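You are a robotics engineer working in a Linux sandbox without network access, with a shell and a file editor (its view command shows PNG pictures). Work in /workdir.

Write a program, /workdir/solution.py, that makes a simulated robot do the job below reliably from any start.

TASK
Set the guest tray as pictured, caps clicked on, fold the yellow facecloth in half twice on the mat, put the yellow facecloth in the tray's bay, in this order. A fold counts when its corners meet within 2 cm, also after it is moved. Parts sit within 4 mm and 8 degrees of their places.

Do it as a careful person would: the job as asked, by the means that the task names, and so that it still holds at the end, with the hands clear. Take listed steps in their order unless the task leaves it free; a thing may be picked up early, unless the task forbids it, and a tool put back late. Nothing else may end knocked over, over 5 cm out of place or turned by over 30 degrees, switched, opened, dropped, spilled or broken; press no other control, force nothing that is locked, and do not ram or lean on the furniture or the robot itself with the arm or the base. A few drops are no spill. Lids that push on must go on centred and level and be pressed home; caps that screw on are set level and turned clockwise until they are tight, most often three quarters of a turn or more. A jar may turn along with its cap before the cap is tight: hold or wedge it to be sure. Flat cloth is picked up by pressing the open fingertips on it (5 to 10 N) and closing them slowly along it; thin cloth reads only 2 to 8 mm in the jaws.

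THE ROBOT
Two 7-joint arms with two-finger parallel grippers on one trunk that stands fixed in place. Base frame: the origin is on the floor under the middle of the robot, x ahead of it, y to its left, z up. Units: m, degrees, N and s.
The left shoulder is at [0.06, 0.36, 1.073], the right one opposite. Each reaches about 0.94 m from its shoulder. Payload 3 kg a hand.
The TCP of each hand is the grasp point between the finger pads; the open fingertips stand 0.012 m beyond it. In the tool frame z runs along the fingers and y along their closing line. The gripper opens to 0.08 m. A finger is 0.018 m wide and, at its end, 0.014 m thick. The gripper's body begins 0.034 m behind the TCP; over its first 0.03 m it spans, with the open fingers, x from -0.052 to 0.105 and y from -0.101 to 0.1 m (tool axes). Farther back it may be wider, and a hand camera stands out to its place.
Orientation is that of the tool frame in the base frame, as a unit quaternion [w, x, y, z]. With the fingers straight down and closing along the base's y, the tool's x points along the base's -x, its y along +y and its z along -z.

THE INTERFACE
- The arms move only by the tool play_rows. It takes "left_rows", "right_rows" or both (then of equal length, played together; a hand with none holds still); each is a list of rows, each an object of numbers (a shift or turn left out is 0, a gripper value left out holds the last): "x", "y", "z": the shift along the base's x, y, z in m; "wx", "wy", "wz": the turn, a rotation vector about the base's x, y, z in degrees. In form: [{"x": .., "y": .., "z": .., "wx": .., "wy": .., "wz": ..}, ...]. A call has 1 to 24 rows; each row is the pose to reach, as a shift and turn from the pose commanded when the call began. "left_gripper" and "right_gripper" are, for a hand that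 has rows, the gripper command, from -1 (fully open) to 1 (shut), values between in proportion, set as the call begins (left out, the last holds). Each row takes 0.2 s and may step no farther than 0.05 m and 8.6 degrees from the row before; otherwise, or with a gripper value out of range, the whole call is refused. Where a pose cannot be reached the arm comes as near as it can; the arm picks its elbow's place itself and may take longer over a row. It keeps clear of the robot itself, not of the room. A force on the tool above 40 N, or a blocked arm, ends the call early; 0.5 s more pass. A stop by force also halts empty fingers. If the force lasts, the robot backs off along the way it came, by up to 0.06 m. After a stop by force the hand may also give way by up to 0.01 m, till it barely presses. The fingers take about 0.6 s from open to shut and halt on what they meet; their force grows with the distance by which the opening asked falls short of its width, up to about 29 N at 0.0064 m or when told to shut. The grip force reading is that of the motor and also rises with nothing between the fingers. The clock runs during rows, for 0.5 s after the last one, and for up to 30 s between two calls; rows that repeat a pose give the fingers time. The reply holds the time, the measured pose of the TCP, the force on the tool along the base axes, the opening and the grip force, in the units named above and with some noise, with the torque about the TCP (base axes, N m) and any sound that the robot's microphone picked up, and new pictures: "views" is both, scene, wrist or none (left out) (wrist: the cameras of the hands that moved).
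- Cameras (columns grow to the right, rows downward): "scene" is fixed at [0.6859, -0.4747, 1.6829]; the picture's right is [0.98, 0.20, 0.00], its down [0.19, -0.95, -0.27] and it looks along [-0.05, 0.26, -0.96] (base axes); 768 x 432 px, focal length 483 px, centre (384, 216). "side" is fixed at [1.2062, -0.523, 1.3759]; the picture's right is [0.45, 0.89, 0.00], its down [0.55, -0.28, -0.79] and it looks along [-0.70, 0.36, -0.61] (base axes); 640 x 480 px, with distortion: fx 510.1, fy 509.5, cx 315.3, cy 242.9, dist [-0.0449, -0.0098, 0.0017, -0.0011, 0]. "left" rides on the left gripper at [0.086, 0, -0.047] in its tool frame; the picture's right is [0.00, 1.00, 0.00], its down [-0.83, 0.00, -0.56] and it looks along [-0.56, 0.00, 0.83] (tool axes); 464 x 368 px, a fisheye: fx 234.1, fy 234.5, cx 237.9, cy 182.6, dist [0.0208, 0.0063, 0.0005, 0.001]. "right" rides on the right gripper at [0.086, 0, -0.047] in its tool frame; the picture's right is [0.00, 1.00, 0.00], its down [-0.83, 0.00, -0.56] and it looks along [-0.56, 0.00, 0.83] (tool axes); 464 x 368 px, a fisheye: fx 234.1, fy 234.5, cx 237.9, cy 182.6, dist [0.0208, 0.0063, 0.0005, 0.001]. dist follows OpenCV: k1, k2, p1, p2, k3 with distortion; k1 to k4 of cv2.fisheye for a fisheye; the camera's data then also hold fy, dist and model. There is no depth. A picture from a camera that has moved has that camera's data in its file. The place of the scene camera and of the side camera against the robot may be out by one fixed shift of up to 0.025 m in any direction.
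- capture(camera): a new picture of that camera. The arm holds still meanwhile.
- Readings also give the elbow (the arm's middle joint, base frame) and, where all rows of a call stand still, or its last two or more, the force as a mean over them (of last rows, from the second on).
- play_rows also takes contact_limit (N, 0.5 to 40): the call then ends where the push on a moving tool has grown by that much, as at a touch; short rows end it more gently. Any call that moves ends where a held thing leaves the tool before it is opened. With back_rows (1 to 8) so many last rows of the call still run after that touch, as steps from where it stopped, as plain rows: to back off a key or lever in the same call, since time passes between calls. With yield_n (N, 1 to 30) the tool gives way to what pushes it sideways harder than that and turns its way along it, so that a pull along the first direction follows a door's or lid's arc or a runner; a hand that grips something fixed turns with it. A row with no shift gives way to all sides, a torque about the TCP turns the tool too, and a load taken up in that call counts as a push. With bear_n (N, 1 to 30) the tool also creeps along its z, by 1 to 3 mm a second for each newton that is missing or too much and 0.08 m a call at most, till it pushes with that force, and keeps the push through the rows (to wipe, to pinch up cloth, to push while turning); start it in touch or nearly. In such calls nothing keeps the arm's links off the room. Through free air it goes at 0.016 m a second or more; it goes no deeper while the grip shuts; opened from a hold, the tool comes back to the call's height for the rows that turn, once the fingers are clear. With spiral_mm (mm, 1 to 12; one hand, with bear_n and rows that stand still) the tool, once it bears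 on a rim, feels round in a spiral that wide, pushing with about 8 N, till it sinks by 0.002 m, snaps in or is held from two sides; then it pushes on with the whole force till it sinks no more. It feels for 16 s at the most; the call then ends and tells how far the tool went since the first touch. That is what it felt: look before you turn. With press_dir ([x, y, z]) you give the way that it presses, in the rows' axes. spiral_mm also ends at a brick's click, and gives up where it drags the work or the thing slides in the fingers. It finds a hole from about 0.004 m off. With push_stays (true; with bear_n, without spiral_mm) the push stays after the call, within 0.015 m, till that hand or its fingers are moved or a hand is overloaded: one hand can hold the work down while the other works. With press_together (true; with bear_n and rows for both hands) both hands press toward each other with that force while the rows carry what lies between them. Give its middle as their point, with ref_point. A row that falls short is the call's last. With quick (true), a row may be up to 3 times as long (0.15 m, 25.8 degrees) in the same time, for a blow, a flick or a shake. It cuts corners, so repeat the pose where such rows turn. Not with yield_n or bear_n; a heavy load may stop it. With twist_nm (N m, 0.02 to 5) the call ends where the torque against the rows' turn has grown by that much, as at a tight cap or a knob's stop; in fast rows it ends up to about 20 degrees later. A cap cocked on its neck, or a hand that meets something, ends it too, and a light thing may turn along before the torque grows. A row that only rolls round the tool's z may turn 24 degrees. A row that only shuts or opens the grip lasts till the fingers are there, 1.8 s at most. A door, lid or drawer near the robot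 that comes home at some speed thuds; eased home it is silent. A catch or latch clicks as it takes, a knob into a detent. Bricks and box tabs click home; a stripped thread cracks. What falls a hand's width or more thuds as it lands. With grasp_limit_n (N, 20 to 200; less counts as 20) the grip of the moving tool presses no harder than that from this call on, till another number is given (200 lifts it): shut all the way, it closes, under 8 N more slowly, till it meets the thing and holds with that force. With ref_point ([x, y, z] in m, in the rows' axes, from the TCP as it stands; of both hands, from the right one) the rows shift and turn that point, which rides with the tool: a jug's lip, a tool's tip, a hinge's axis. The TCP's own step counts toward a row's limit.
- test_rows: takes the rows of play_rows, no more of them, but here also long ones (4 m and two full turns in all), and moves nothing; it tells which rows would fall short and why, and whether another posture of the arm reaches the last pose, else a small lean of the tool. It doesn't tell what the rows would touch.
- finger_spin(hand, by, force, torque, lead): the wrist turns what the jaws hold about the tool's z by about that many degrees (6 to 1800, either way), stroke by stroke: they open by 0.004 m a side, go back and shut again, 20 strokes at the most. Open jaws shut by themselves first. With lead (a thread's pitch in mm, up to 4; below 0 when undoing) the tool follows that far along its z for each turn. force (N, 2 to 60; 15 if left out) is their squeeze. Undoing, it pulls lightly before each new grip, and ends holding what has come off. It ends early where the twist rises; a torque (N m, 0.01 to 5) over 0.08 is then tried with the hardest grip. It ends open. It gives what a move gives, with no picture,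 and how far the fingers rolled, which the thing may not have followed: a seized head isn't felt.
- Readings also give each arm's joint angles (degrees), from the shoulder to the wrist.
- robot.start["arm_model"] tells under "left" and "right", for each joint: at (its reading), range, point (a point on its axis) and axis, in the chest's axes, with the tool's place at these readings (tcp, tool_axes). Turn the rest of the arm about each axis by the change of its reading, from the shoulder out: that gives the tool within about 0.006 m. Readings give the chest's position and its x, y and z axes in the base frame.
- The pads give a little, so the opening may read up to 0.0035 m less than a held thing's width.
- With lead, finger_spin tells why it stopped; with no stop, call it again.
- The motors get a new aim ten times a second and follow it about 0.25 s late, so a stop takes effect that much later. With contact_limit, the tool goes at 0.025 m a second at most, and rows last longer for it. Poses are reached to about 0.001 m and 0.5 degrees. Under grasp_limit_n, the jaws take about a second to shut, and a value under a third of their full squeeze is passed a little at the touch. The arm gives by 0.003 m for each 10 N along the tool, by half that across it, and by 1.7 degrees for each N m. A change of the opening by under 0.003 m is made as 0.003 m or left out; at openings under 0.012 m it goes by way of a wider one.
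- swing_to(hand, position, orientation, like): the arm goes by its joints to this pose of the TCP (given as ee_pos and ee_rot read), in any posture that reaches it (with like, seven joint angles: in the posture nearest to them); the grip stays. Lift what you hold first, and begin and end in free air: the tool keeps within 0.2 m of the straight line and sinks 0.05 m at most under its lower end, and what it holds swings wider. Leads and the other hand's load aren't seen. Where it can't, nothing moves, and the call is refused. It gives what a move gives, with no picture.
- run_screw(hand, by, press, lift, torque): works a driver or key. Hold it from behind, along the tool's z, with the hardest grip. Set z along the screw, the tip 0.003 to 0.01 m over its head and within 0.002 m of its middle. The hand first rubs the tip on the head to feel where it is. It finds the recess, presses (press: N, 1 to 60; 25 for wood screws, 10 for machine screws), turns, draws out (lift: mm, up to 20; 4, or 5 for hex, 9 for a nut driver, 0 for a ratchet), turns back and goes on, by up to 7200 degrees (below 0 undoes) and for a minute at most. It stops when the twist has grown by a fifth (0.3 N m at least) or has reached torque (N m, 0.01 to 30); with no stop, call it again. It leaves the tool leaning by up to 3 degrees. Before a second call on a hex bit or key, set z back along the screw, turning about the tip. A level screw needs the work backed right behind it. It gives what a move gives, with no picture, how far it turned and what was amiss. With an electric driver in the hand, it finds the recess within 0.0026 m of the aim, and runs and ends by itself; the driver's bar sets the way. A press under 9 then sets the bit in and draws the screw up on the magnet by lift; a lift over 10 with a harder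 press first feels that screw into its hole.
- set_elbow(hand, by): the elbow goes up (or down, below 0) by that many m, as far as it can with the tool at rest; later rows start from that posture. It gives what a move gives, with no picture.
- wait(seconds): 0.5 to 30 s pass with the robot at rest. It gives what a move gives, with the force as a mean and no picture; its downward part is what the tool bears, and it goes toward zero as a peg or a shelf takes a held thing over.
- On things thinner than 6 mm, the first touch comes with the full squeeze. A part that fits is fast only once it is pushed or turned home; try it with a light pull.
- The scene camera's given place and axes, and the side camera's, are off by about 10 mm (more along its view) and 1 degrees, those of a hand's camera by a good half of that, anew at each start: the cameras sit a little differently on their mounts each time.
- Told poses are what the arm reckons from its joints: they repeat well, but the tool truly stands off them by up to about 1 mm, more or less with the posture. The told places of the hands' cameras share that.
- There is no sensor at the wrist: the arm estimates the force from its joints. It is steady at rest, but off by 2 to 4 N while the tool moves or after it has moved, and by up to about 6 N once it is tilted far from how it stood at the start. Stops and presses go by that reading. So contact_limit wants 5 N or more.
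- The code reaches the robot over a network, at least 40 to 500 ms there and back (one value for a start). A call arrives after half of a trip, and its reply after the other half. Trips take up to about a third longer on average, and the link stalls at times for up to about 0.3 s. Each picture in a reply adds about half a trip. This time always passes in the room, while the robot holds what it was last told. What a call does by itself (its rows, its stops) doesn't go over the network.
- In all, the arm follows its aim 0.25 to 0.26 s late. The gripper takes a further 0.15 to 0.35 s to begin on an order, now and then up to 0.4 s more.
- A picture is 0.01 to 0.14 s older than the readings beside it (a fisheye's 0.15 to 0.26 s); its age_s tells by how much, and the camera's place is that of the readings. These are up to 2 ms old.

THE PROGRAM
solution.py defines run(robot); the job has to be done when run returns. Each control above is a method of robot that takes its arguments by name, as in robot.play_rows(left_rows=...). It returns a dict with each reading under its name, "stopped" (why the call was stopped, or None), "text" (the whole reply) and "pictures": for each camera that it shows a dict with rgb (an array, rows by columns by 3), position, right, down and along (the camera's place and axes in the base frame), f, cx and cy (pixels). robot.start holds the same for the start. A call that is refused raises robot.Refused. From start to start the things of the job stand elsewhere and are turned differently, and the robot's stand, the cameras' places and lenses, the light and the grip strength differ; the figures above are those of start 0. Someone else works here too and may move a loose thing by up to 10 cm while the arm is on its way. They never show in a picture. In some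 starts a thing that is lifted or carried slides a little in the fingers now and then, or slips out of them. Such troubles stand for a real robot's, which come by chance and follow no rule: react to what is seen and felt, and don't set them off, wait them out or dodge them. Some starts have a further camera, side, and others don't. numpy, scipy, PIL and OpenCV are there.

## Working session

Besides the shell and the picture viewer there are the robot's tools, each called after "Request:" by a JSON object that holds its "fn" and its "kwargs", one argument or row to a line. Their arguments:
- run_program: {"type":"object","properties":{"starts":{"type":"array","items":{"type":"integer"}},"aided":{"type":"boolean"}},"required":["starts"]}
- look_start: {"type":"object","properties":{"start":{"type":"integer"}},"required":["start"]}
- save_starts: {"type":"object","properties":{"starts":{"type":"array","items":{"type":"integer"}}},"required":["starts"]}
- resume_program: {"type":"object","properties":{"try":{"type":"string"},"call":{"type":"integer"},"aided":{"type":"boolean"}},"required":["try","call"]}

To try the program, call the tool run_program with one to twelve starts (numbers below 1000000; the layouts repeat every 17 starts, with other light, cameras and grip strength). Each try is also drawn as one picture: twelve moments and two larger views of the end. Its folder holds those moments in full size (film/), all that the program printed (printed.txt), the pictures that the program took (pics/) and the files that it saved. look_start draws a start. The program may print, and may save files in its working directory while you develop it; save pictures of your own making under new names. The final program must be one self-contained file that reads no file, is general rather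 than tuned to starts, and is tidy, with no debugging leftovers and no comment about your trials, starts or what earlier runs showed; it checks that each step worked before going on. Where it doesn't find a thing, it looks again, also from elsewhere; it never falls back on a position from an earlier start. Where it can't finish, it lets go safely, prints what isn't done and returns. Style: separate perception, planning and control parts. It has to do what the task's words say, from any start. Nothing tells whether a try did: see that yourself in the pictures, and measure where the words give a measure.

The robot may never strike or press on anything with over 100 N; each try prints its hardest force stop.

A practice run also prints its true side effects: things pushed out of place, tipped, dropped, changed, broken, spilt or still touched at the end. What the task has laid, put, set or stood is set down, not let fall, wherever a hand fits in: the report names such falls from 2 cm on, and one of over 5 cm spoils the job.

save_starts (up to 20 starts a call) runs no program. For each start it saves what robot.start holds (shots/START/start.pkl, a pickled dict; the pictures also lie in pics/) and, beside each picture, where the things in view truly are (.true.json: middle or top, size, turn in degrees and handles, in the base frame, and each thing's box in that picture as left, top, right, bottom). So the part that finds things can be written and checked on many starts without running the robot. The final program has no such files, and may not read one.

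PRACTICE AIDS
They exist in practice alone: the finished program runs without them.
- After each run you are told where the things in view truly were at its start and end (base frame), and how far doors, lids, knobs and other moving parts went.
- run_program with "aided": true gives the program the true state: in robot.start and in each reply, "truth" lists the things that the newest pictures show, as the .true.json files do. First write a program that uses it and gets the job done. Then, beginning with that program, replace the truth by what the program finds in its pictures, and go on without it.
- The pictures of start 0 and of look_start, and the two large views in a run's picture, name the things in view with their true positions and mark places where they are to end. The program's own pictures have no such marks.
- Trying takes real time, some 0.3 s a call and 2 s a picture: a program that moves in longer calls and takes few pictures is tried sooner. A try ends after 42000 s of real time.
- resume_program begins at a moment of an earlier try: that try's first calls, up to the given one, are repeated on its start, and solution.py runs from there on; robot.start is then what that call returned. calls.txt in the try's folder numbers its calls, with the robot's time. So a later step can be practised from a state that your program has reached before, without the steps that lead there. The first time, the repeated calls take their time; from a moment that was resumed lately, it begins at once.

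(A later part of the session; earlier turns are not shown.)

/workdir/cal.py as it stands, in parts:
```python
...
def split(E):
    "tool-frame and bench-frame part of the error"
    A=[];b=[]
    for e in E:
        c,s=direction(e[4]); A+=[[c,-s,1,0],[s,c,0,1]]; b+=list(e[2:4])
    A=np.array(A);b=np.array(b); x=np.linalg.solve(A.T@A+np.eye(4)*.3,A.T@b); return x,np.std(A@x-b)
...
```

View /workdir/runs/048_start118/film.png

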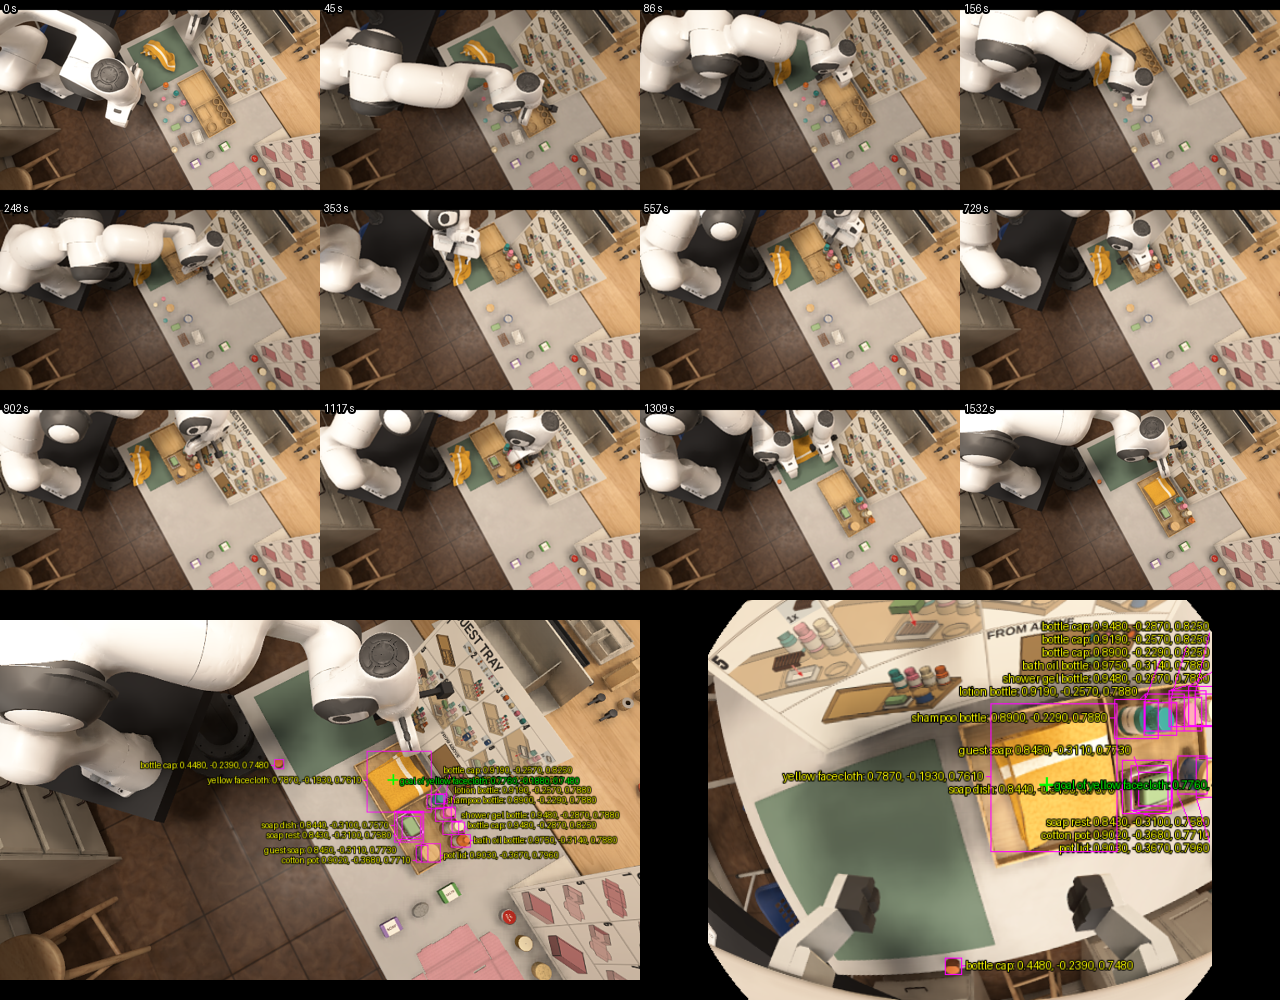

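```bash
cd /workdir && sed -n '125,400p' src/e_plan.py | grep -v -E '^\s*(NOTE|CHECK)\('; ls runs/048_start118/pics | grep png | sed -n '1,30p' | tr '\n' ' '
```

```text
class Grasp:
    """A way to hold a part: the hand's pose in the part's frame, and the jaws' opening and final width.

    A fitting grasp leaves the part free to go into its place in the tray. A grasp for a part that
    has fallen over names the pitch of the hand at which to put it down again.
    """
    pose: np.ndarray
    opening: float
    width: float
    fitting: bool
    cost: float = 0.0
    skew: float = 0.0
    end_pitch: float = None

    def on(self, frame, shut=False):
        return (frame @ Frame.of_hand(self.pose + [0, 0, 0, 0 if shut else self.skew, 0, 0])).hand_pose(0)

    def held(self):
        """The part's frame in the tool frame."""
        return Frame.of_hand(self.pose).inverse()


GRIP_HEIGHT = {BOTTLE: 0.055, CAP: 0.0165, POT: 0.036, LID: 0.017, DISH: 0.0245, REST: 0.0185, SOAP: 0.0185}

# For a fallen part: where on its axis to hold it (to stand it up, not below the first spot), how far the hand
# may lean as it puts it down, and from what tilt the part comes to stand by itself.
RIGHTING = {BOTTLE: ((0.055, 0.078, 0.035, 0.018), -80, 10), POT: ((0.036, 0.016), -62, 28),
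            CAP: ((0.0085,), -52, 38), LID: ((0.011,), -75, 45)}


def upright_grasps(shape):
    """Grasps from straight above, as (spot, height, yaw, width, margins of the opening, fitting)."""
    height = GRIP_HEIGHT[shape]
    if shape.is_round:
        return [((0, 0), height, yaw, 2 * shape.radius, (0.022, 0.012), True) for yaw in range(0, 360, 15)]
    long, short = shape.half
    grasps = []
    for turn in (0, 180):
        grasps.append(((0, 0), height, 90 + turn, 2 * long, (0.016, 0.009), True))
        grasps.append(((0, 0), height, turn, 2 * short, (0.022, 0.009), True))
        grasps.append(((0, 0), 0.0155, 90 + turn, 2 * long, (0.016, 0.009), False))
        for x in (0.0, 0.012 - long, long - 0.012):
            grasps.append(((x, 0), 0.0155, turn, 2 * short, (0.022, 0.009), False))
            if shape.hollow:
                grasps += [((0.75 * x, side * (short - 0.0015)), 0.0215, turn, 0.003, (0.014, 0.009), False) for side in (-1, 1)]
    return grasps


def righting_grasps(shape):
    """Grasps of a round part that lies on its side or its head: to stand it up, or else to lay it down in a handier way."""
    heights, steepest, settles = RIGHTING[shape]
    pitches, grasps = (-166, -159, -150, -130, -105, -90, -80, -70, -57, 70, 90), []
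    for height, pitch, yaw, short, margin in product(heights, pitches, range(0, 360, 20), (0.004, 0.008, 0.014), (0.026, 0.012)):
        stands = -pitch <= settles - steepest and pitch < 0 and height >= heights[0]
        end_pitch = max(pitch if stands else pitch - 90 * np.sign(pitch), steepest)
        level = shape.height - min(height, heights[0]) if pitch < -120 else height
        spot, width = Frame.of_hand(pose((0, 0), level, yaw, pitch))([0, 0, -short]), shape.width_at(level)
        cost = (3 + abs(pitch + 65) / 10 if stands else 11 + 2 * (pitch < -160)) + 200 * short - 40 * margin + 4 * (height > heights[0])
        grasps.append(Grasp(pose(spot, spot[2], yaw, pitch), width + margin, width, False, cost, 0.0, end_pitch))
    return grasps


def grasps_of(shape):
    """All grasps of a shape: also leaning ones, which reach farther, and skewed ones, which turn it as they shut."""
    grasps = righting_grasps(shape) if shape.is_round else []
    for spot, height, yaw, width, margins, fitting in upright_grasps(shape):
        for pitch in (0, -15, -25, -35, -45, 15):
            leaning = pose(spot, height, yaw, pitch)
            leaning = raised(leaning, max(0.0015 - hand_corners(leaning, 0)[0, :, 2].min(), 0))
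            if hand_corners(leaning, 0)[3, :, 2].min() < 0.004:
                continue
            cost = abs(pitch) / 15 + 40 * length(spot) + 0.3 * (fitting and not shape.is_round)
            grasps += [Grasp(leaning, min(width + margin, 0.08), width, fitting and not pitch, cost + 0.7 * k)
                       for k, margin in enumerate(margins)]
            if shape is REST and pitch < 0:
                grasps += [Grasp(leaning, min(width + 0.03, 0.08), width, False, cost + 3, skew) for skew in (-18, 18)]
    return grasps


GRASPS = {shape: grasps_of(shape) for shape in GRIP_HEIGHT}


@dataclass
class Move:
    """Take a part with a grasp and put it at a frame: into its place, or aside."""
    part: Part
    grasp: Grasp
    goal: Frame
    final: bool


class Planner:
    """Chooses grasps, places to put things and routes for one arm."""

    def __init__(self, scene, arm):
        self.scene, self.arm = scene, arm
        self.misses = defaultdict(list)

    def strain(self, hand_pose, opening, points, least=0.0015):
        """The cost of a hand pose: higher when it is tight or stretched, infinite when it will not do."""
        hand_pose = self.arm.wound(hand_pose)
        if hand_pose is None or not CRAMPED_STRETCH - 0.02 < (stretch := self.arm.stretch(hand_pose)) < FULL_STRETCH:
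            return np.inf
        gap = clearance(self.arm, hand_pose, opening, points)
        if gap < least:
            return np.inf
        turn = abs(hand_pose[3] - self.arm.outward(hand_pose) - WORKING_TURN)
        return 200 * max(0.009 - gap, 0) + 400 * max(stretch - EASY_STRETCH, 0) + turn / 150

    def _over_ground(self, hand_pose, opening):
        corners = hand_corners(hand_pose, opening).reshape(-1, 3)
        return (corners[:, 2] - self.scene.support(corners[:, :2])).min()

    def _best_goal(self, grasp, goals, points, least):
        costs = [self.strain(grasp.on(goal, shut=True), grasp.width + 0.007, points, least) for goal in goals]
        return min(costs), goals[int(np.argmin(costs))]

    def _picks(self, part, grasps, points):
        """The grasps that can be made where the part stands, the easiest first.

        Those are preferred that have a free view of it, keep off the cloth and have not missed it there before.
        """
        frame, picks = self.scene.frames()[part], []
        for grasp in grasps:
            lean = 180 - (frame @ Frame.of_hand(grasp.pose)).tilt
            misses = sum(length(xy - frame.xy) < 0.01 for xy in self.misses.get(grasp, ()))
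            if misses > grasp.fitting or lean > 48 or self._over_ground(hand_pose := grasp.on(frame), grasp.opening) < 0.0003:
                continue
            if np.isfinite(cost := grasp.cost + self.strain(hand_pose, grasp.opening, points)):
                camera = Frame.of_hand(raised(hand_pose, HOVER))(CAMERA_IN_HAND)
                hidden = distance_to_segment(points, frame([0, 0, part.shape.height]), camera).min() < 0.012
                snags = clearance(self.arm, hand_pose, grasp.opening, self.scene.cloth * [1, 1, 0.2]) < 0.006
                picks.append((cost + 2 * hidden + 6 * snags + abs(hand_pose[5]) / 12 + 3 * misses, grasp))
        return sorted(picks, key=lambda pick: pick[0])

    def _placing(self, part, grasp):
        """The cost of putting a part into its place with a grasp, and the easiest frame for that."""
        place = self.scene.place_of(part)
        goals = [place @ Frame.level(0, 0, 0, yaw) for yaw in (range(0, 360, 15) if part.shape.is_round else (0, 180))]
        return self._best_goal(grasp, goals, obstacles(self.scene, [part, part.base]), -0.001)

    def into_place(self, part):
        """Moves that take the part straight to its place, the easiest first."""
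        moves = []
        for cost, grasp in self._picks(part, [grasp for grasp in GRASPS[part.shape] if grasp.fitting], obstacles(self.scene, [part]))[:6]:
            extra, goal = self._placing(part, grasp)
            if np.isfinite(extra):
                moves.append((cost + extra, Move(part, grasp, goal, True)))
        return [move for _, move in sorted(moves, key=lambda entry: entry[0])]

    def toward_place(self, part):
        """Moves that take the part to its place, or else to a spot where it can be held fit for that, or else make room for it."""
        return self.into_place(part) or self.aside(part) or self.unblock(part)

    def free_spots(self, part, near, keep_out):
        """Spots on the table or in the tray's bay with room all round, the nearest first."""
        points = np.vstack([obstacles(self.scene, [part])[len(BOARD):], self.scene.cloth])[::3, :2]
        on_table = Chart((0.2, TABLE_FRONT + 0.07), (0.5, 0.1), 0.02).xy.reshape(-1, 2)
        in_bay = self.scene.tray(with_height(Chart((-0.04, -0.04), (0.05, 0.05), 0.04).xy.reshape(-1, 2), 0))[:, :2]
        spots = [xy for xy in [*on_table[~self.scene.over_tray(on_table, 0.03)], *in_bay]
                 if not keep_out(xy) and self.arm.stretch(pose(xy, 0.02, 0)) < EASY_STRETCH - 0.04]
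        room = [np.linalg.norm(points - xy, axis=1).min() - part.shape.radius for xy in spots]
        costs = [length(xy - near) + 6 * max(0.055 - gap, 0) + 0.2 * self.scene.over_tray(xy) for xy, gap in zip(spots, room)]
        return [spots[k] for k in np.argsort(costs) if room[k] > 0.012]

    def _rests(self, part, grasp, frame, xy):
        """Frames in which a part that is taken from that frame may be put down on a spot."""
        ground = self.scene.support(xy)
        if grasp.end_pitch is None:
            yaws = frame.yaw + np.array([0, -30, 30, -90, 90]) if part.shape.is_round else wrap(np.array([0, 90]), frame.yaw, 180)
            return [Frame.level(*xy, ground, yaw) for yaw in yaws]
        rests = []
        for turn in (175, 195, 150, 125, 100):
            hand_pose = pose(xy, 0, self.arm.outward(xy) + turn, grasp.end_pitch)
            lowest = min((Frame.of_hand(hand_pose) @ grasp.held())(part.shape.skin)[:, 2].min(),
                         hand_corners(hand_pose, grasp.opening)[..., 2].min() - 0.005)
            rests.append(Frame.of_hand(raised(hand_pose, ground - lowest)) @ grasp.held())
        return rests

    def resting(self, part, grasp, frame, keep_out=lambda xy: False):
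        """The move that puts a held part from that frame on a free spot where it can be gripped fit for its place, or None."""
        points = obstacles(self.scene, [part])
        fitting = [other for other in GRASPS[part.shape] if other.fitting and (part.shape.is_round or np.isfinite(self._placing(part, other)[0]))]
        for xy in self.free_spots(part, frame.xy, keep_out)[::2]:
            cost, goal = self._best_goal(grasp, self._rests(part, grasp, frame, xy), points, 0.004)
            upright = Frame.level(*xy, self.scene.support(xy), goal.yaw)
            if np.isfinite(cost) and any(self.strain(other.on(upright), other.opening, points, 0.006) < 2 for other in fitting):
                return Move(part, grasp, goal, False)
        return None

    def aside(self, part, keep_out=lambda xy: False):
        """Moves that put the part on a free spot in easy reach."""
        picks = self._picks(part, GRASPS[part.shape], obstacles(self.scene, [part]))[:4]
        return [move for _, grasp in picks if (move := self.resting(part, grasp, self.scene.frames()[part], keep_out))]

    def unblock(self, part):
        """Moves that put aside another part which is in the way of taking this one."""
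        laden = [other.base for other in self.scene.placed]
        others = {other: frame(other.shape.skin) for other, frame in self.scene.frames().items()
                  if other is not part and (other in self.scene.loose or (other.shape is BOTTLE and other not in laden))}
        choices = []
        for cost, grasp in self._picks(part, GRASPS[part.shape], obstacles(self.scene, [part, *others]))[:40]:
            hand_pose = grasp.on(self.scene.loose[part])
            blockers = [other for other, skin in others.items() if clearance(self.arm, hand_pose, grasp.opening, skin) < 0.002]
            choices.append((cost + 4 * len(blockers), blockers))
        near = self.scene.loose[part].xy
        for _, blockers in sorted(choices, key=lambda choice: choice[0]):
            for other in blockers:
                if moves := self.aside(other, lambda xy: length(xy - near) < 0.16 or (abs(xy[1] - near[1]) < 0.09 and near[0] > 0.3)):
                    return moves
        return []

    def route(self, start, goal, opening, load=None):
        """A way up, across and down. With a load (part, frame in the tool) it goes round things and stays as low as it can."""
        points = np.vstack([obstacles(self.scene), self.scene.cloth])
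        corners = [start, self._detour(start, goal, points, load[0].shape.radius), goal] if load else [start, goal]
        way = [start] + [step for a, b in zip(corners, corners[1:]) for step in line(a, b, 2 * steps_between(a, b, 0.024 if load else 0.036))]
        lowest = min(start[2], goal[2], 0.02) if load else max(start[2], goal[2])
        heights = [next((z for z in np.arange(lowest, 0.5, 0.006) if self._passes(at_height(step, z), opening, points, load)), 0.5)
                   for step in way]
        heights[0], heights[-1] = max(heights[0], min(start[2], goal[2])), max(heights[-1], goal[2])
        heights = ndimage.maximum_filter1d(heights, 5 if load else 2 * len(way))
        route = [at_height(step, z) for step, z in zip(way[::2], heights[::2])]
        route[:1] = line(start, route[0], steps_between(start, route[0], 0.024)) * bool(abs(heights[0] - start[2]) > 0.001)
        return [self.arm.within_reach(step) for step in route] + [goal] * bool(heights[-1] > goal[2])

    def _detour(self, start, goal, points, radius):
        """The pose by which a load of that radius passes over the least."""
        chart = Chart((-0.2, -0.25), (0.7, 0.25), 0.005)
        cells = np.round((points[:, :2] - chart.low) / chart.cell).astype(int).clip(0, np.array(chart.xy.shape[1::-1]) - 1)
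        heights = np.zeros(chart.xy.shape[:2], np.float32)
        np.maximum.at(heights, (cells[:, 1], cells[:, 0]), points[:, 2])
        heights = cv2.dilate(heights, disc(round((radius + 0.01) / chart.cell)))
        spots = np.vstack([(start + goal)[:2] / 2, Chart((0.0, -0.12), (0.5, 0.13), 0.02).xy.reshape(-1, 2)])
        reach = max(length((end - [*self.arm.shoulder, 0, 0, 0])[:2]) for end in (start, goal))
        spots = spots[np.linalg.norm(spots - self.arm.shoulder[:2], axis=1) <= max(reach, 0.72)]
        costs, legs = 0, []
        for end in (start[:2], goal[:2]):
            legs.append(np.linalg.norm(spots - end, axis=1) + 1e-6)
            cells = (np.linspace(end, spots, 40) - chart.low) / chart.cell
            costs += legs[-1] * (0.02 + ndimage.map_coordinates(heights, cells.T[::-1], order=0).mean(axis=1))
        best = np.argmin(costs)
        between = start + (goal - start) * legs[0][best] / (legs[0][best] + legs[1][best])
        return np.array([*spots[best], *between[2:]])

    def _passes(self, hand_pose, opening, points, load):
        hand_pose = self.arm.within_reach(hand_pose)
        if load:
            skin = (Frame.of_hand(hand_pose) @ load[1])(load[0].shape.skin)
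            middle = skin[:, :2].mean(0)
            near = np.linalg.norm(points[:, :2] - middle, axis=1) < np.linalg.norm(skin[:, :2] - middle, axis=1).max() + 0.008
            below = points[near, 2].max(initial=float(self.scene.support(middle)))
            if skin[:, 2].min() < below + 0.014 or self._over_ground(hand_pose, opening) < 0.01:
                return False
        return clearance(self.arm, hand_pose, opening, points) > 0.004

    def parking(self, cloth):
        """Where to take a heap with that footprint, and where to leave it clear of the tray's lane."""
        middle = cloth.mean(0)
        yaw = wrap(heading(np.linalg.svd(cloth - middle, full_matrices=False)[2][0]), 0, 180)
        local = Frame.level(*middle, 0, yaw).local(np.column_stack([cloth, 0 * cloth[:, 0]]))
        waist = np.array([0, np.median(local[np.abs(local[:, 0]) < 0.02, 1]), 0])
        parts = np.array([frame.xy for frame in self.scene.loose.values()] + [[1.0, 0.0]])

        def cost(goal):
            xy = goal(local - waist)[:, :2]
            crowding = max(0.05 - np.linalg.norm(xy[:, None] - parts, axis=2).min(), 0)
            return (3 * max(xy[:, 1].max() - LANE_EDGE + 0.02, 0) + 3 * crowding + max(TABLE_FRONT - xy[:, 1].min(), 0)
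                    + max(TABLE_END - xy[:, 0].min(), 0) + 0.1 * length(goal.xy - [-0.02, -0.1]))

        goals = [Frame.level(x, y, 0, turn) for x in np.arange(-0.08, 0.01, 0.01) for y in np.arange(-0.14, -0.07, 0.01)
                 for turn in range(-20, 21, 5)]
        return Frame.level(*middle, 0, yaw) @ Frame.level(*waist, 0), min(goals, key=cost)
000_left.png 000_right.png 000_scene.png 000_side.png 001_scene.png 007_right.png 010_right.png 013_right.png 015_right.png 018_right.png 020_right.png 023_right.png 025_right.png 028_right.png 030_right.png 033_right.png 035_right.png 052_right.png 067_right.png 071_right.png 073_right.png 076_right.png 078_right.png 082_right.png 085_right.png 087_right.png 089_right.png 095_right.png 103_right.png 105_right.png 
```

```bash
cd /workdir && cat > pp.py <<'E'
"pp.py run_start n n n ... [scale]: montage of program pictures by call number"
import sys,glob,cv2,numpy as np
r,s=sys.argv[1].split('_'); d=f'runs/{int(r):03d}_start{s}/pics/'
ims=[]
for n in sys.argv[2:]:
    im=cv2.imread(glob.glob(d+'%03d_*.png'%int(n))[0]); im=cv2.resize(im,(400,317),interpolation=cv2.INTER_AREA); cv2.putText(im,n,(5,20),0,.7,(0,0,255),2); ims.append(im)
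while len(ims)%3: ims.append(ims[0]*0)
cv2.imwrite('v/a.png',np.vstack([np.hstack(ims[i:i+3]) for i in range(0,len(ims),3)]))
E
./py pp.py 48_118 23 25 35 52 67 71; sed -n '/^class Scene/,$p' src/c_find.py | grep -v -E '^\s*(NOTE|CHECK)\('
```

```text
class Scene:
    """What is known of the bench: the tray, the loose and the placed parts, and what else is in the way."""

    def __init__(self):
        self.tray = None
        self.loose = {}
        self.placed = {}
        self.cloth = np.zeros((0, 3))
        self.clutter = np.zeros((0, 3))

    @staticmethod
    def ground(xy):
        return MAT_TOP * (box_distance(*np.transpose(xy), MAT_HALF) < 0)

    def over_tray(self, xy, margin=0.0):
        x, y, _ = self.tray.local(with_height(xy, 0)).T
        return box_distance(x - np.mean(TRAY_ENDS), y, (0.17, TRAY_HALF_WIDTH)) < margin

    def support(self, xy):
        """The height of the table, the mat or the tray's floor there."""
        return np.where(self.over_tray(xy), TRAY_FLOOR - self.tray.local(with_height(xy, 0)).T[2], self.ground(xy))

    def place_of(self, part):
        """Where a part belongs: in its holder, or squarely on the part that bears it."""
        if part.base in self.placed:
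            return self.tray @ self.placed[part.base] @ Frame.level(0, 0, part.place[2] - part.base.place[2], 0)
        return self.tray @ Frame.level(*part.place, 0)

    def frames(self):
        return {**self.loose, **{part: self.tray @ frame for part, frame in self.placed.items()}}

    def expect_tray(self, xy, yaw):
        """Stand the tray on its feet there; with one end on the mat it slopes a little."""
        near, far = (self.ground(xy + x * direction(yaw)) for x in TRAY_FEET)
        slope = (far - near) / (TRAY_FEET[1] - TRAY_FEET[0])
        self.tray = Frame.level(*xy, near - slope * TRAY_FEET[0], yaw) @ Frame.of_step([0, 0, 0, 0, -slope, 0])

    def covered(self, view, colour=None):
        """The pixels that show the known parts, or those of one colour."""
        mask = np.zeros(view.light.shape, np.uint8)
        for part, frame in self.frames().items():
            if colour in (None, part.colour):
                mask |= silhouette(view, frame(part.shape.skin))
        return mask

    def misleading(self, view, part):
        """The pixels in which something else may be taken for the part."""
        mask = 1 - silhouette(view, WORK_AREA)
        if part.colour in (None, "cream"):
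            return mask | self.covered(view) | cloth_mask(view)
        return mask | self.covered(view, part.colour)

    def see_tray(self, view):
        """Update the tray from a picture; tells whether it was found."""
        frame, share = fit_tray(view, self.tray, self.covered(view)) if self.tray else (None, 0.0)
        if share < 0.6:
            frame, share = max((frame, share), search_tray(view, self.ground), key=lambda fit: fit[1])
        if share >= 0.45:
            self.expect_tray(frame.xy, frame.yaw)
        return share >= 0.45

    def tray_stays(self, view):
        """Whether a close picture shows the tray where it is thought to be."""
        frame, share = fit_tray(view, self.tray, self.covered(view))
        return share > 0.25 and length(frame(TRAY_HOLDERS) - self.tray(TRAY_HOLDERS)) < 0.004

    def see_placed(self, view, part, lenience=0.0):
        """Update a part that should be in its place; tells whether it is. If it is seen beside that, it is loose again."""
        place = self.place_of(part)
        frame, share = fit_part([view], part, place, above=SHOWS_ABOVE[part.shape])
        error = place.inverse() @ frame
        if share < SHARE_IN_PLACE[part.shape]:
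            return False
        self.forget(part)
        if length(error.xy) < LEEWAY[part.shape] + lenience and abs(error.yaw) < 5:
            self.placed[part] = self.tray.inverse() @ frame
        else:
            self.loose[part] = frame
        return part in self.placed

    def forget(self, part):
        self.loose.pop(part, None)
        self.placed.pop(part, None)

    def see_cloth(self, view):
        """Update the area that the cloth covers; tells whether it was found."""
        xy = MAT_CHART.xy[MAT_CHART.of(view, cloth_mask(view), 0.015) > 0.5]
        self.cloth = np.column_stack([xy, np.full(len(xy), 0.05)])
        return len(xy) * MAT_CHART.cell ** 2 > 0.008

    def _is_other_part(self, view, part, frame):
        """Whether a match lies on a taller part that is known to be there."""
        middle = tuple(view.project(frame([0, 0, part.shape.height])))
        return any(cv2.pointPolygonTest(cv2.convexHull(view.project(place(other.shape.skin)).astype(np.float32)),
                                        middle, False) > 0
                   for other, place in self.frames().items()
                   if other is not part and other.shape.height > 1.5 * part.shape.height and other.colour == part.colour)

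    def _find(self, view, part):
        """The part's best match in a picture, as (share that fits, frame), or None."""
        if part in self.loose and view.shows(self.loose[part].origin):
            frame, share = fit_part([view], part, self.loose[part])
            if share >= 0.75 * part.shape.sure and length(frame.xy - self.loose[part].xy) < (0.008 if share >= part.shape.sure else 0.004):
                return share, frame
        matches = [(share, frame) for share, frame in search_part(view, part, self.support)
                   if share >= part.shape.sure and not self._is_other_part(view, part, frame)]
        return matches[0] if matches else None

    def survey(self, views):
        """Find all parts that are not placed anew, each from the picture that shows it best."""
        self.loose = {}
        for part in KIT:
            matches = [(share - 0.5 * length(frame.xy - view.frame.xy), frame) for view in views
                       if part not in self.placed and (match := self._find(view, part)) for share, frame in [match]]
            if matches:
                self.loose[part] = max(matches, key=lambda match: match[0])[1]
        self.clutter = np.vstack([self._clutter(view, views) for view in views])

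    def see_part(self, view, part):
        """Update a loose part from a picture; tells whether it was found."""
        match = self._find(view, part)
        if match:
            self.loose[part] = match[1]
        return match is not None

    def suspects(self, views, part):
        """Spots where something like the part shows, the likeliest first."""
        spots = [self.loose.pop(part).xy] if part in self.loose else []
        found = [patch for view in views for z in (0.02, 0.045)
                 for patch in patches([view], part, BENCH_CHART, z, 3, [self.misleading(view, part)])]
        for score, xy, _ in sorted(found, key=lambda patch: -patch[0]):
            if score > 0.15 and all(length(xy - spot) > 0.06 for spot in spots):
                spots.append(xy)
        return spots

    def see_tumbled(self, views, part, near):
        """Update a part that may lie anyhow near a spot; tells whether it was found."""
        frame, share = search_tumbled(views, part, near, [self.misleading(view, part) for view in views])
        middle = frame([0, 0, part.shape.height / 2])
        standing = Frame.level(*middle[:2], self.support(middle[:2]), frame.yaw)
        if not UPRIGHT < frame.tilt < OVERTURNED and abs(standing.local(middle)[2] - part.shape.height / 2) < 0.003:
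            frame = fit_part(views, part, standing)[0] if frame.tilt < 90 else overturned(standing, part.shape)
        if share >= 0.95 * part.shape.sure and -0.004 < frame(part.shape.skin)[:, 2].min() < 0.06:
            self.loose[part] = frame
        return part in self.loose

    def see_changes(self, view):
        """Update the loose parts that have plainly been moved."""
        for part in self.loose:
            match = self._find(view, part)
            if match and match[0] > max(0.85, part.shape.sure) and length(match[1].xy - self.loose[part].xy) > 0.008:
                self.loose[part] = match[1]

    def _clutter(self, view, views):
        """Points on the edges of unknown things, for the cells that this picture sees most steeply."""
        known = silhouette(view, self.tray(np.vstack(TRAY_RIMS + [TRAY_RIMS[k] * [1, 1, 0] for k in (0, 1)])))
        for part, frame in self.loose.items():
            known |= silhouette(view, frame(part.shape.skin))
        smooth = cv2.GaussianBlur(view.light, (0, 0), 0.8)
        edges = np.hypot(cv2.Sobel(smooth, -1, 1, 0), cv2.Sobel(smooth, -1, 0, 1)) > 0.42
        chart = BENCH_CHART.of(view, edges & (cv2.dilate(known, disc(6)) == 0), 0.015) > 0.5
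        chart = cv2.morphologyEx(cv2.morphologyEx(chart.astype(np.uint8), cv2.MORPH_CLOSE, disc(6)), cv2.MORPH_OPEN, disc(3))
        xy = BENCH_CHART.xy[chart > 0]
        steepest = np.argmin([np.linalg.norm(xy - other.frame.xy, axis=1) for other in views], axis=0) == views.index(view)
        xy = xy[steepest & (xy[:, 0] > MAT_HALF[0] + 0.03) & (xy[:, 1] > TABLE_FRONT + 0.015) & (xy[:, 1] < 0.16)]
        return np.vstack([np.column_stack([xy[::3], np.full(len(xy[::3]), z)]) for z in (0.008, 0.022)])
```

View /workdir/v/a.png

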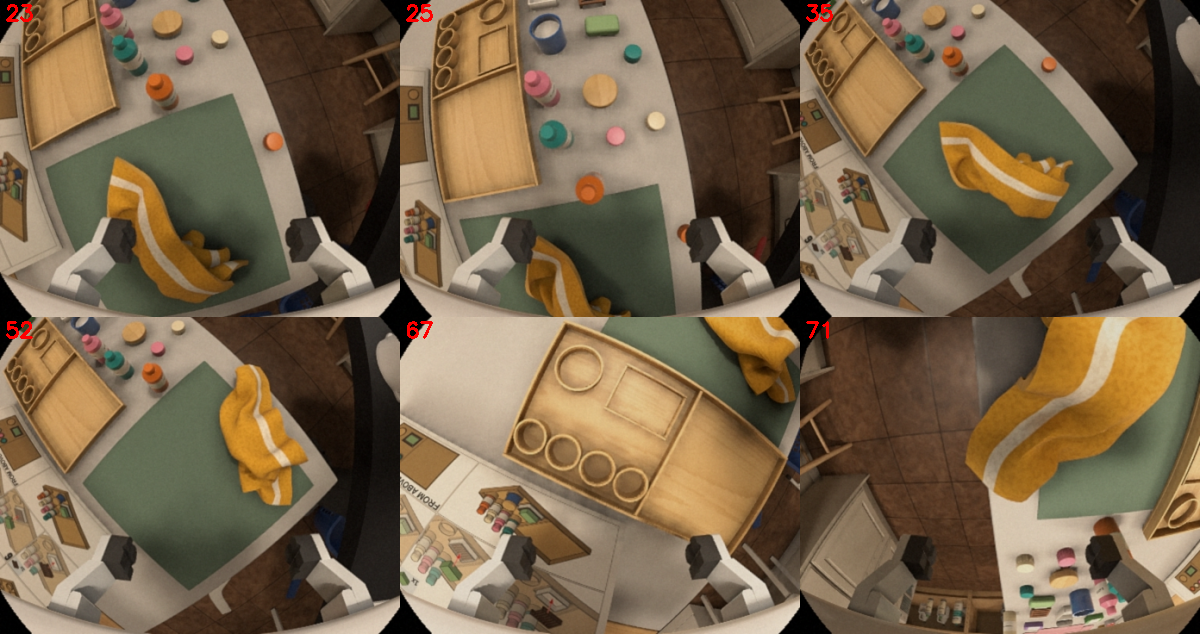

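```bash
cd /workdir && ./py pp.py 48_117 326 350 376 387 410 433; ls runs/048_start117/film; sed -n '350p;360p;368,387p' runs/048_start117/calls.txt | tr '\n' ';'; awk '{d=$2-p; p=$2; printf "%s%s%.1f ", (NR%20==0? "\n"$1": ":""), ($4=="play_rows"?"":substr($4,1,1)), d}' runs/048_start117/calls.txt | head -14
```

```text
00_0s.png
01_32s.png
02_73s.png
03_127s.png
04_184s.png
05_261s.png
06_369s.png
07_528s.png
08_729s.png
09_854s.png
10_1000s.png
11_1163s.png
350 750.9 s capture;360 774.9 s play_rows;368 790.2 s play_rows;369 791.6 s play_rows;370 793.4 s play_rows;371 794.2 s play_rows;372 795.0 s play_rows;373 799.8 s play_rows;374 803.5 s swing_to;375 807.6 s play_rows;376 807.8 s capture;377 808.3 s test_rows;378 811.6 s play_rows;379 813.0 s play_rows;380 815.8 s play_rows;381 817.2 s play_rows;382 818.7 s play_rows;383 822.9 s play_rows;384 827.1 s play_rows;385 828.5 s swing_to;386 831.8 s play_rows;387 831.9 s capture;c0.1 3.6 s1.5 0.8 3.4 c0.2 2.5 c0.1 3.7 c0.1 3.9 c0.2 3.5 c0.1 2.1 c0.1 1.9 c0.1 2.5 
20: c0.2 1.9 c0.1 2.4 c0.2 5.6 c0.2 4.7 c0.1 4.7 3.5 3.0 0.9 1.9 2.4 2.6 1.7 3.3 3.0 c0.1 
40: 3.5 2.6 2.1 0.8 1.0 14.1 1.5 2.0 1.5 1.8 s1.9 3.1 c0.1 3.4 3.0 c0.2 4.1 c0.2 4.1 c0.2 
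60: 3.3 c0.1 3.8 3.5 c0.1 3.8 c0.1 1.3 c0.2 3.5 c0.2 4.2 2.1 0.8 4.4 c0.1 2.4 2.3 1.2 2.5 
80: c0.3 3.2 c0.1 4.1 2.3 0.8 4.3 c0.1 2.6 2.1 1.3 4.0 c0.2 3.4 c0.2 4.0 2.4 0.9 4.1 c0.2 
100: 2.6 1.8 1.3 4.0 c0.2 2.6 c0.1 4.1 2.3 0.8 3.4 c0.1 2.8 2.0 1.2 4.1 c0.1 3.5 c0.1 4.2 
120: 2.0 0.9 5.0 c0.1 2.4 2.2 2.5 1.3 3.0 c0.1 3.7 c0.1 4.0 2.1 0.8 3.3 2.8 c0.2 2.4 2.2 
140: 2.8 1.3 3.0 c0.1 3.3 c0.1 4.0 2.0 0.8 4.2 c0.2 2.4 2.2 2.6 1.2 3.0 c0.2 3.4 c0.1 4.0 
160: 2.0 0.9 4.4 c0.1 2.5 2.2 2.9 1.2 3.1 c0.2 4.1 c0.2 3.9 2.1 0.8 1.9 1.9 1.8 1.2 3.4 
180: 3.0 c0.1 4.0 2.0 0.9 2.2 1.9 1.2 2.9 c0.1 3.1 c0.1 4.6 c0.1 4.6 c0.1 4.8 4.2 c0.2 4.6 
200: c0.1 4.4 c0.1 3.6 3.1 c0.2 3.9 2.1 0.8 2.9 2.6 c0.2 2.1 2.1 1.2 2.7 c0.1 4.6 c0.1 4.0 
220: 2.2 0.9 3.5 1.6 2.4 1.3 4.3 c0.1 4.0 2.0 0.8 4.0 c0.2 2.0 17.4 3.1 1.2 2.6 c0.2 4.8 
240: c0.1 4.0 2.2 0.8 2.3 1.6 4.5 4.6 c0.1 2.7 c0.2 4.5 c0.1 4.6 c0.1 4.4 3.8 c0.1 4.0 2.0 
260: 0.8 1.9 2.4 1.3 4.2 c0.2 2.4 c0.1 4.6 c0.1 4.4 c0.1 4.2 3.6 c0.2 3.9 2.2 0.8 4.5 c0.1 Traceback (most recent call last):
  File "/workdir/pp.py", line 6, in <module>
    im=cv2.imread(glob.glob(d+'%03d_*.png'%int(n))[0]); im=cv2.resize(im,(400,317),interpolation=cv2.INTER_AREA); cv2.putText(im,n,(5,20),0,.7,(0,0,255),2); ims.append(im)
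                  ~~~~~~~~~~~~~~~~~~~~~~~~~~~~~~~~^^^
IndexError: list index out of range
```

View /workdir/v/a.png

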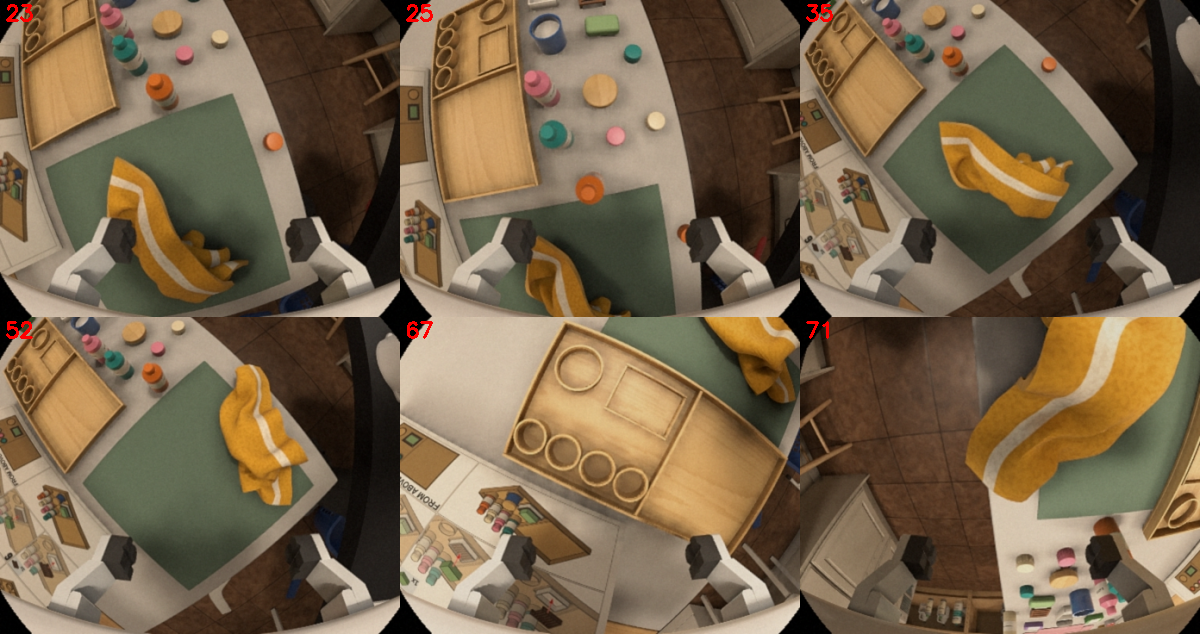

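```bash
cd /workdir && ls runs/048_start117/pics | grep png | awk -F_ '$1>300{printf "%s ",$1}'; ./py pp.py 48_117 $(ls runs/048_start117/pics | grep png | awk -F_ '$1>324{print $1}' | head -6)
```

```text
307 309 311 313 317 322 327 329 335 340 342 347 354 367 369 372 397 425 437 461 485 507 528 545 547 550 559 563 565 581 583 600 602 604 
```

View /workdir/v/a.png

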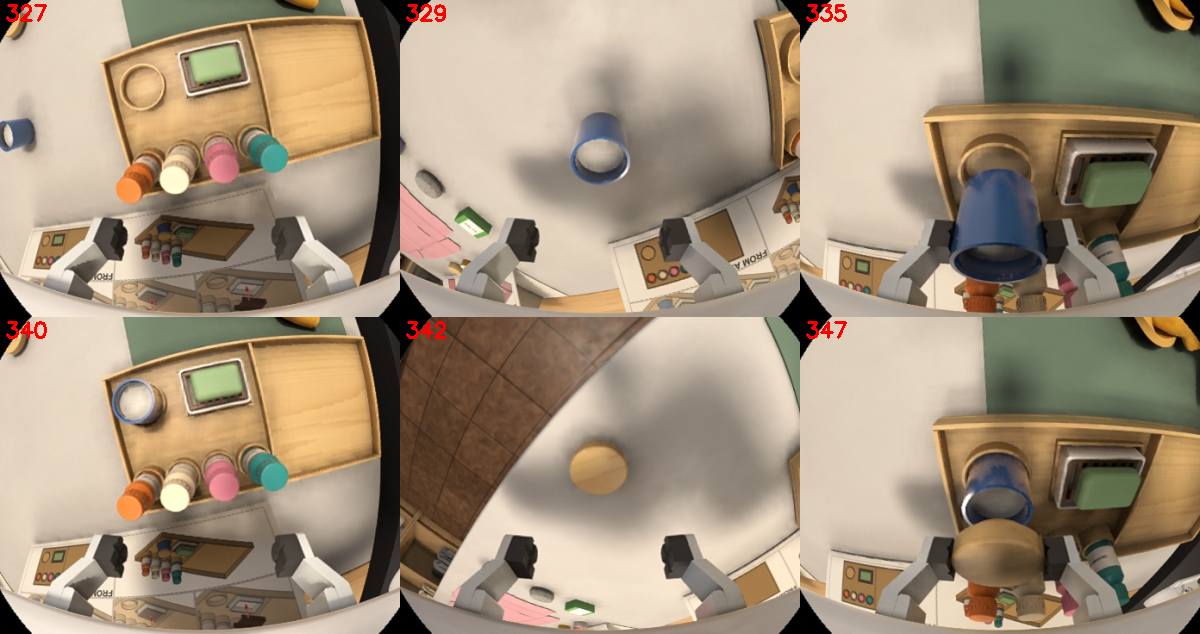

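```bash
cd /workdir && ./py pp.py 48_117 372 397 425 437 461 485
```

```text
(no output)
```

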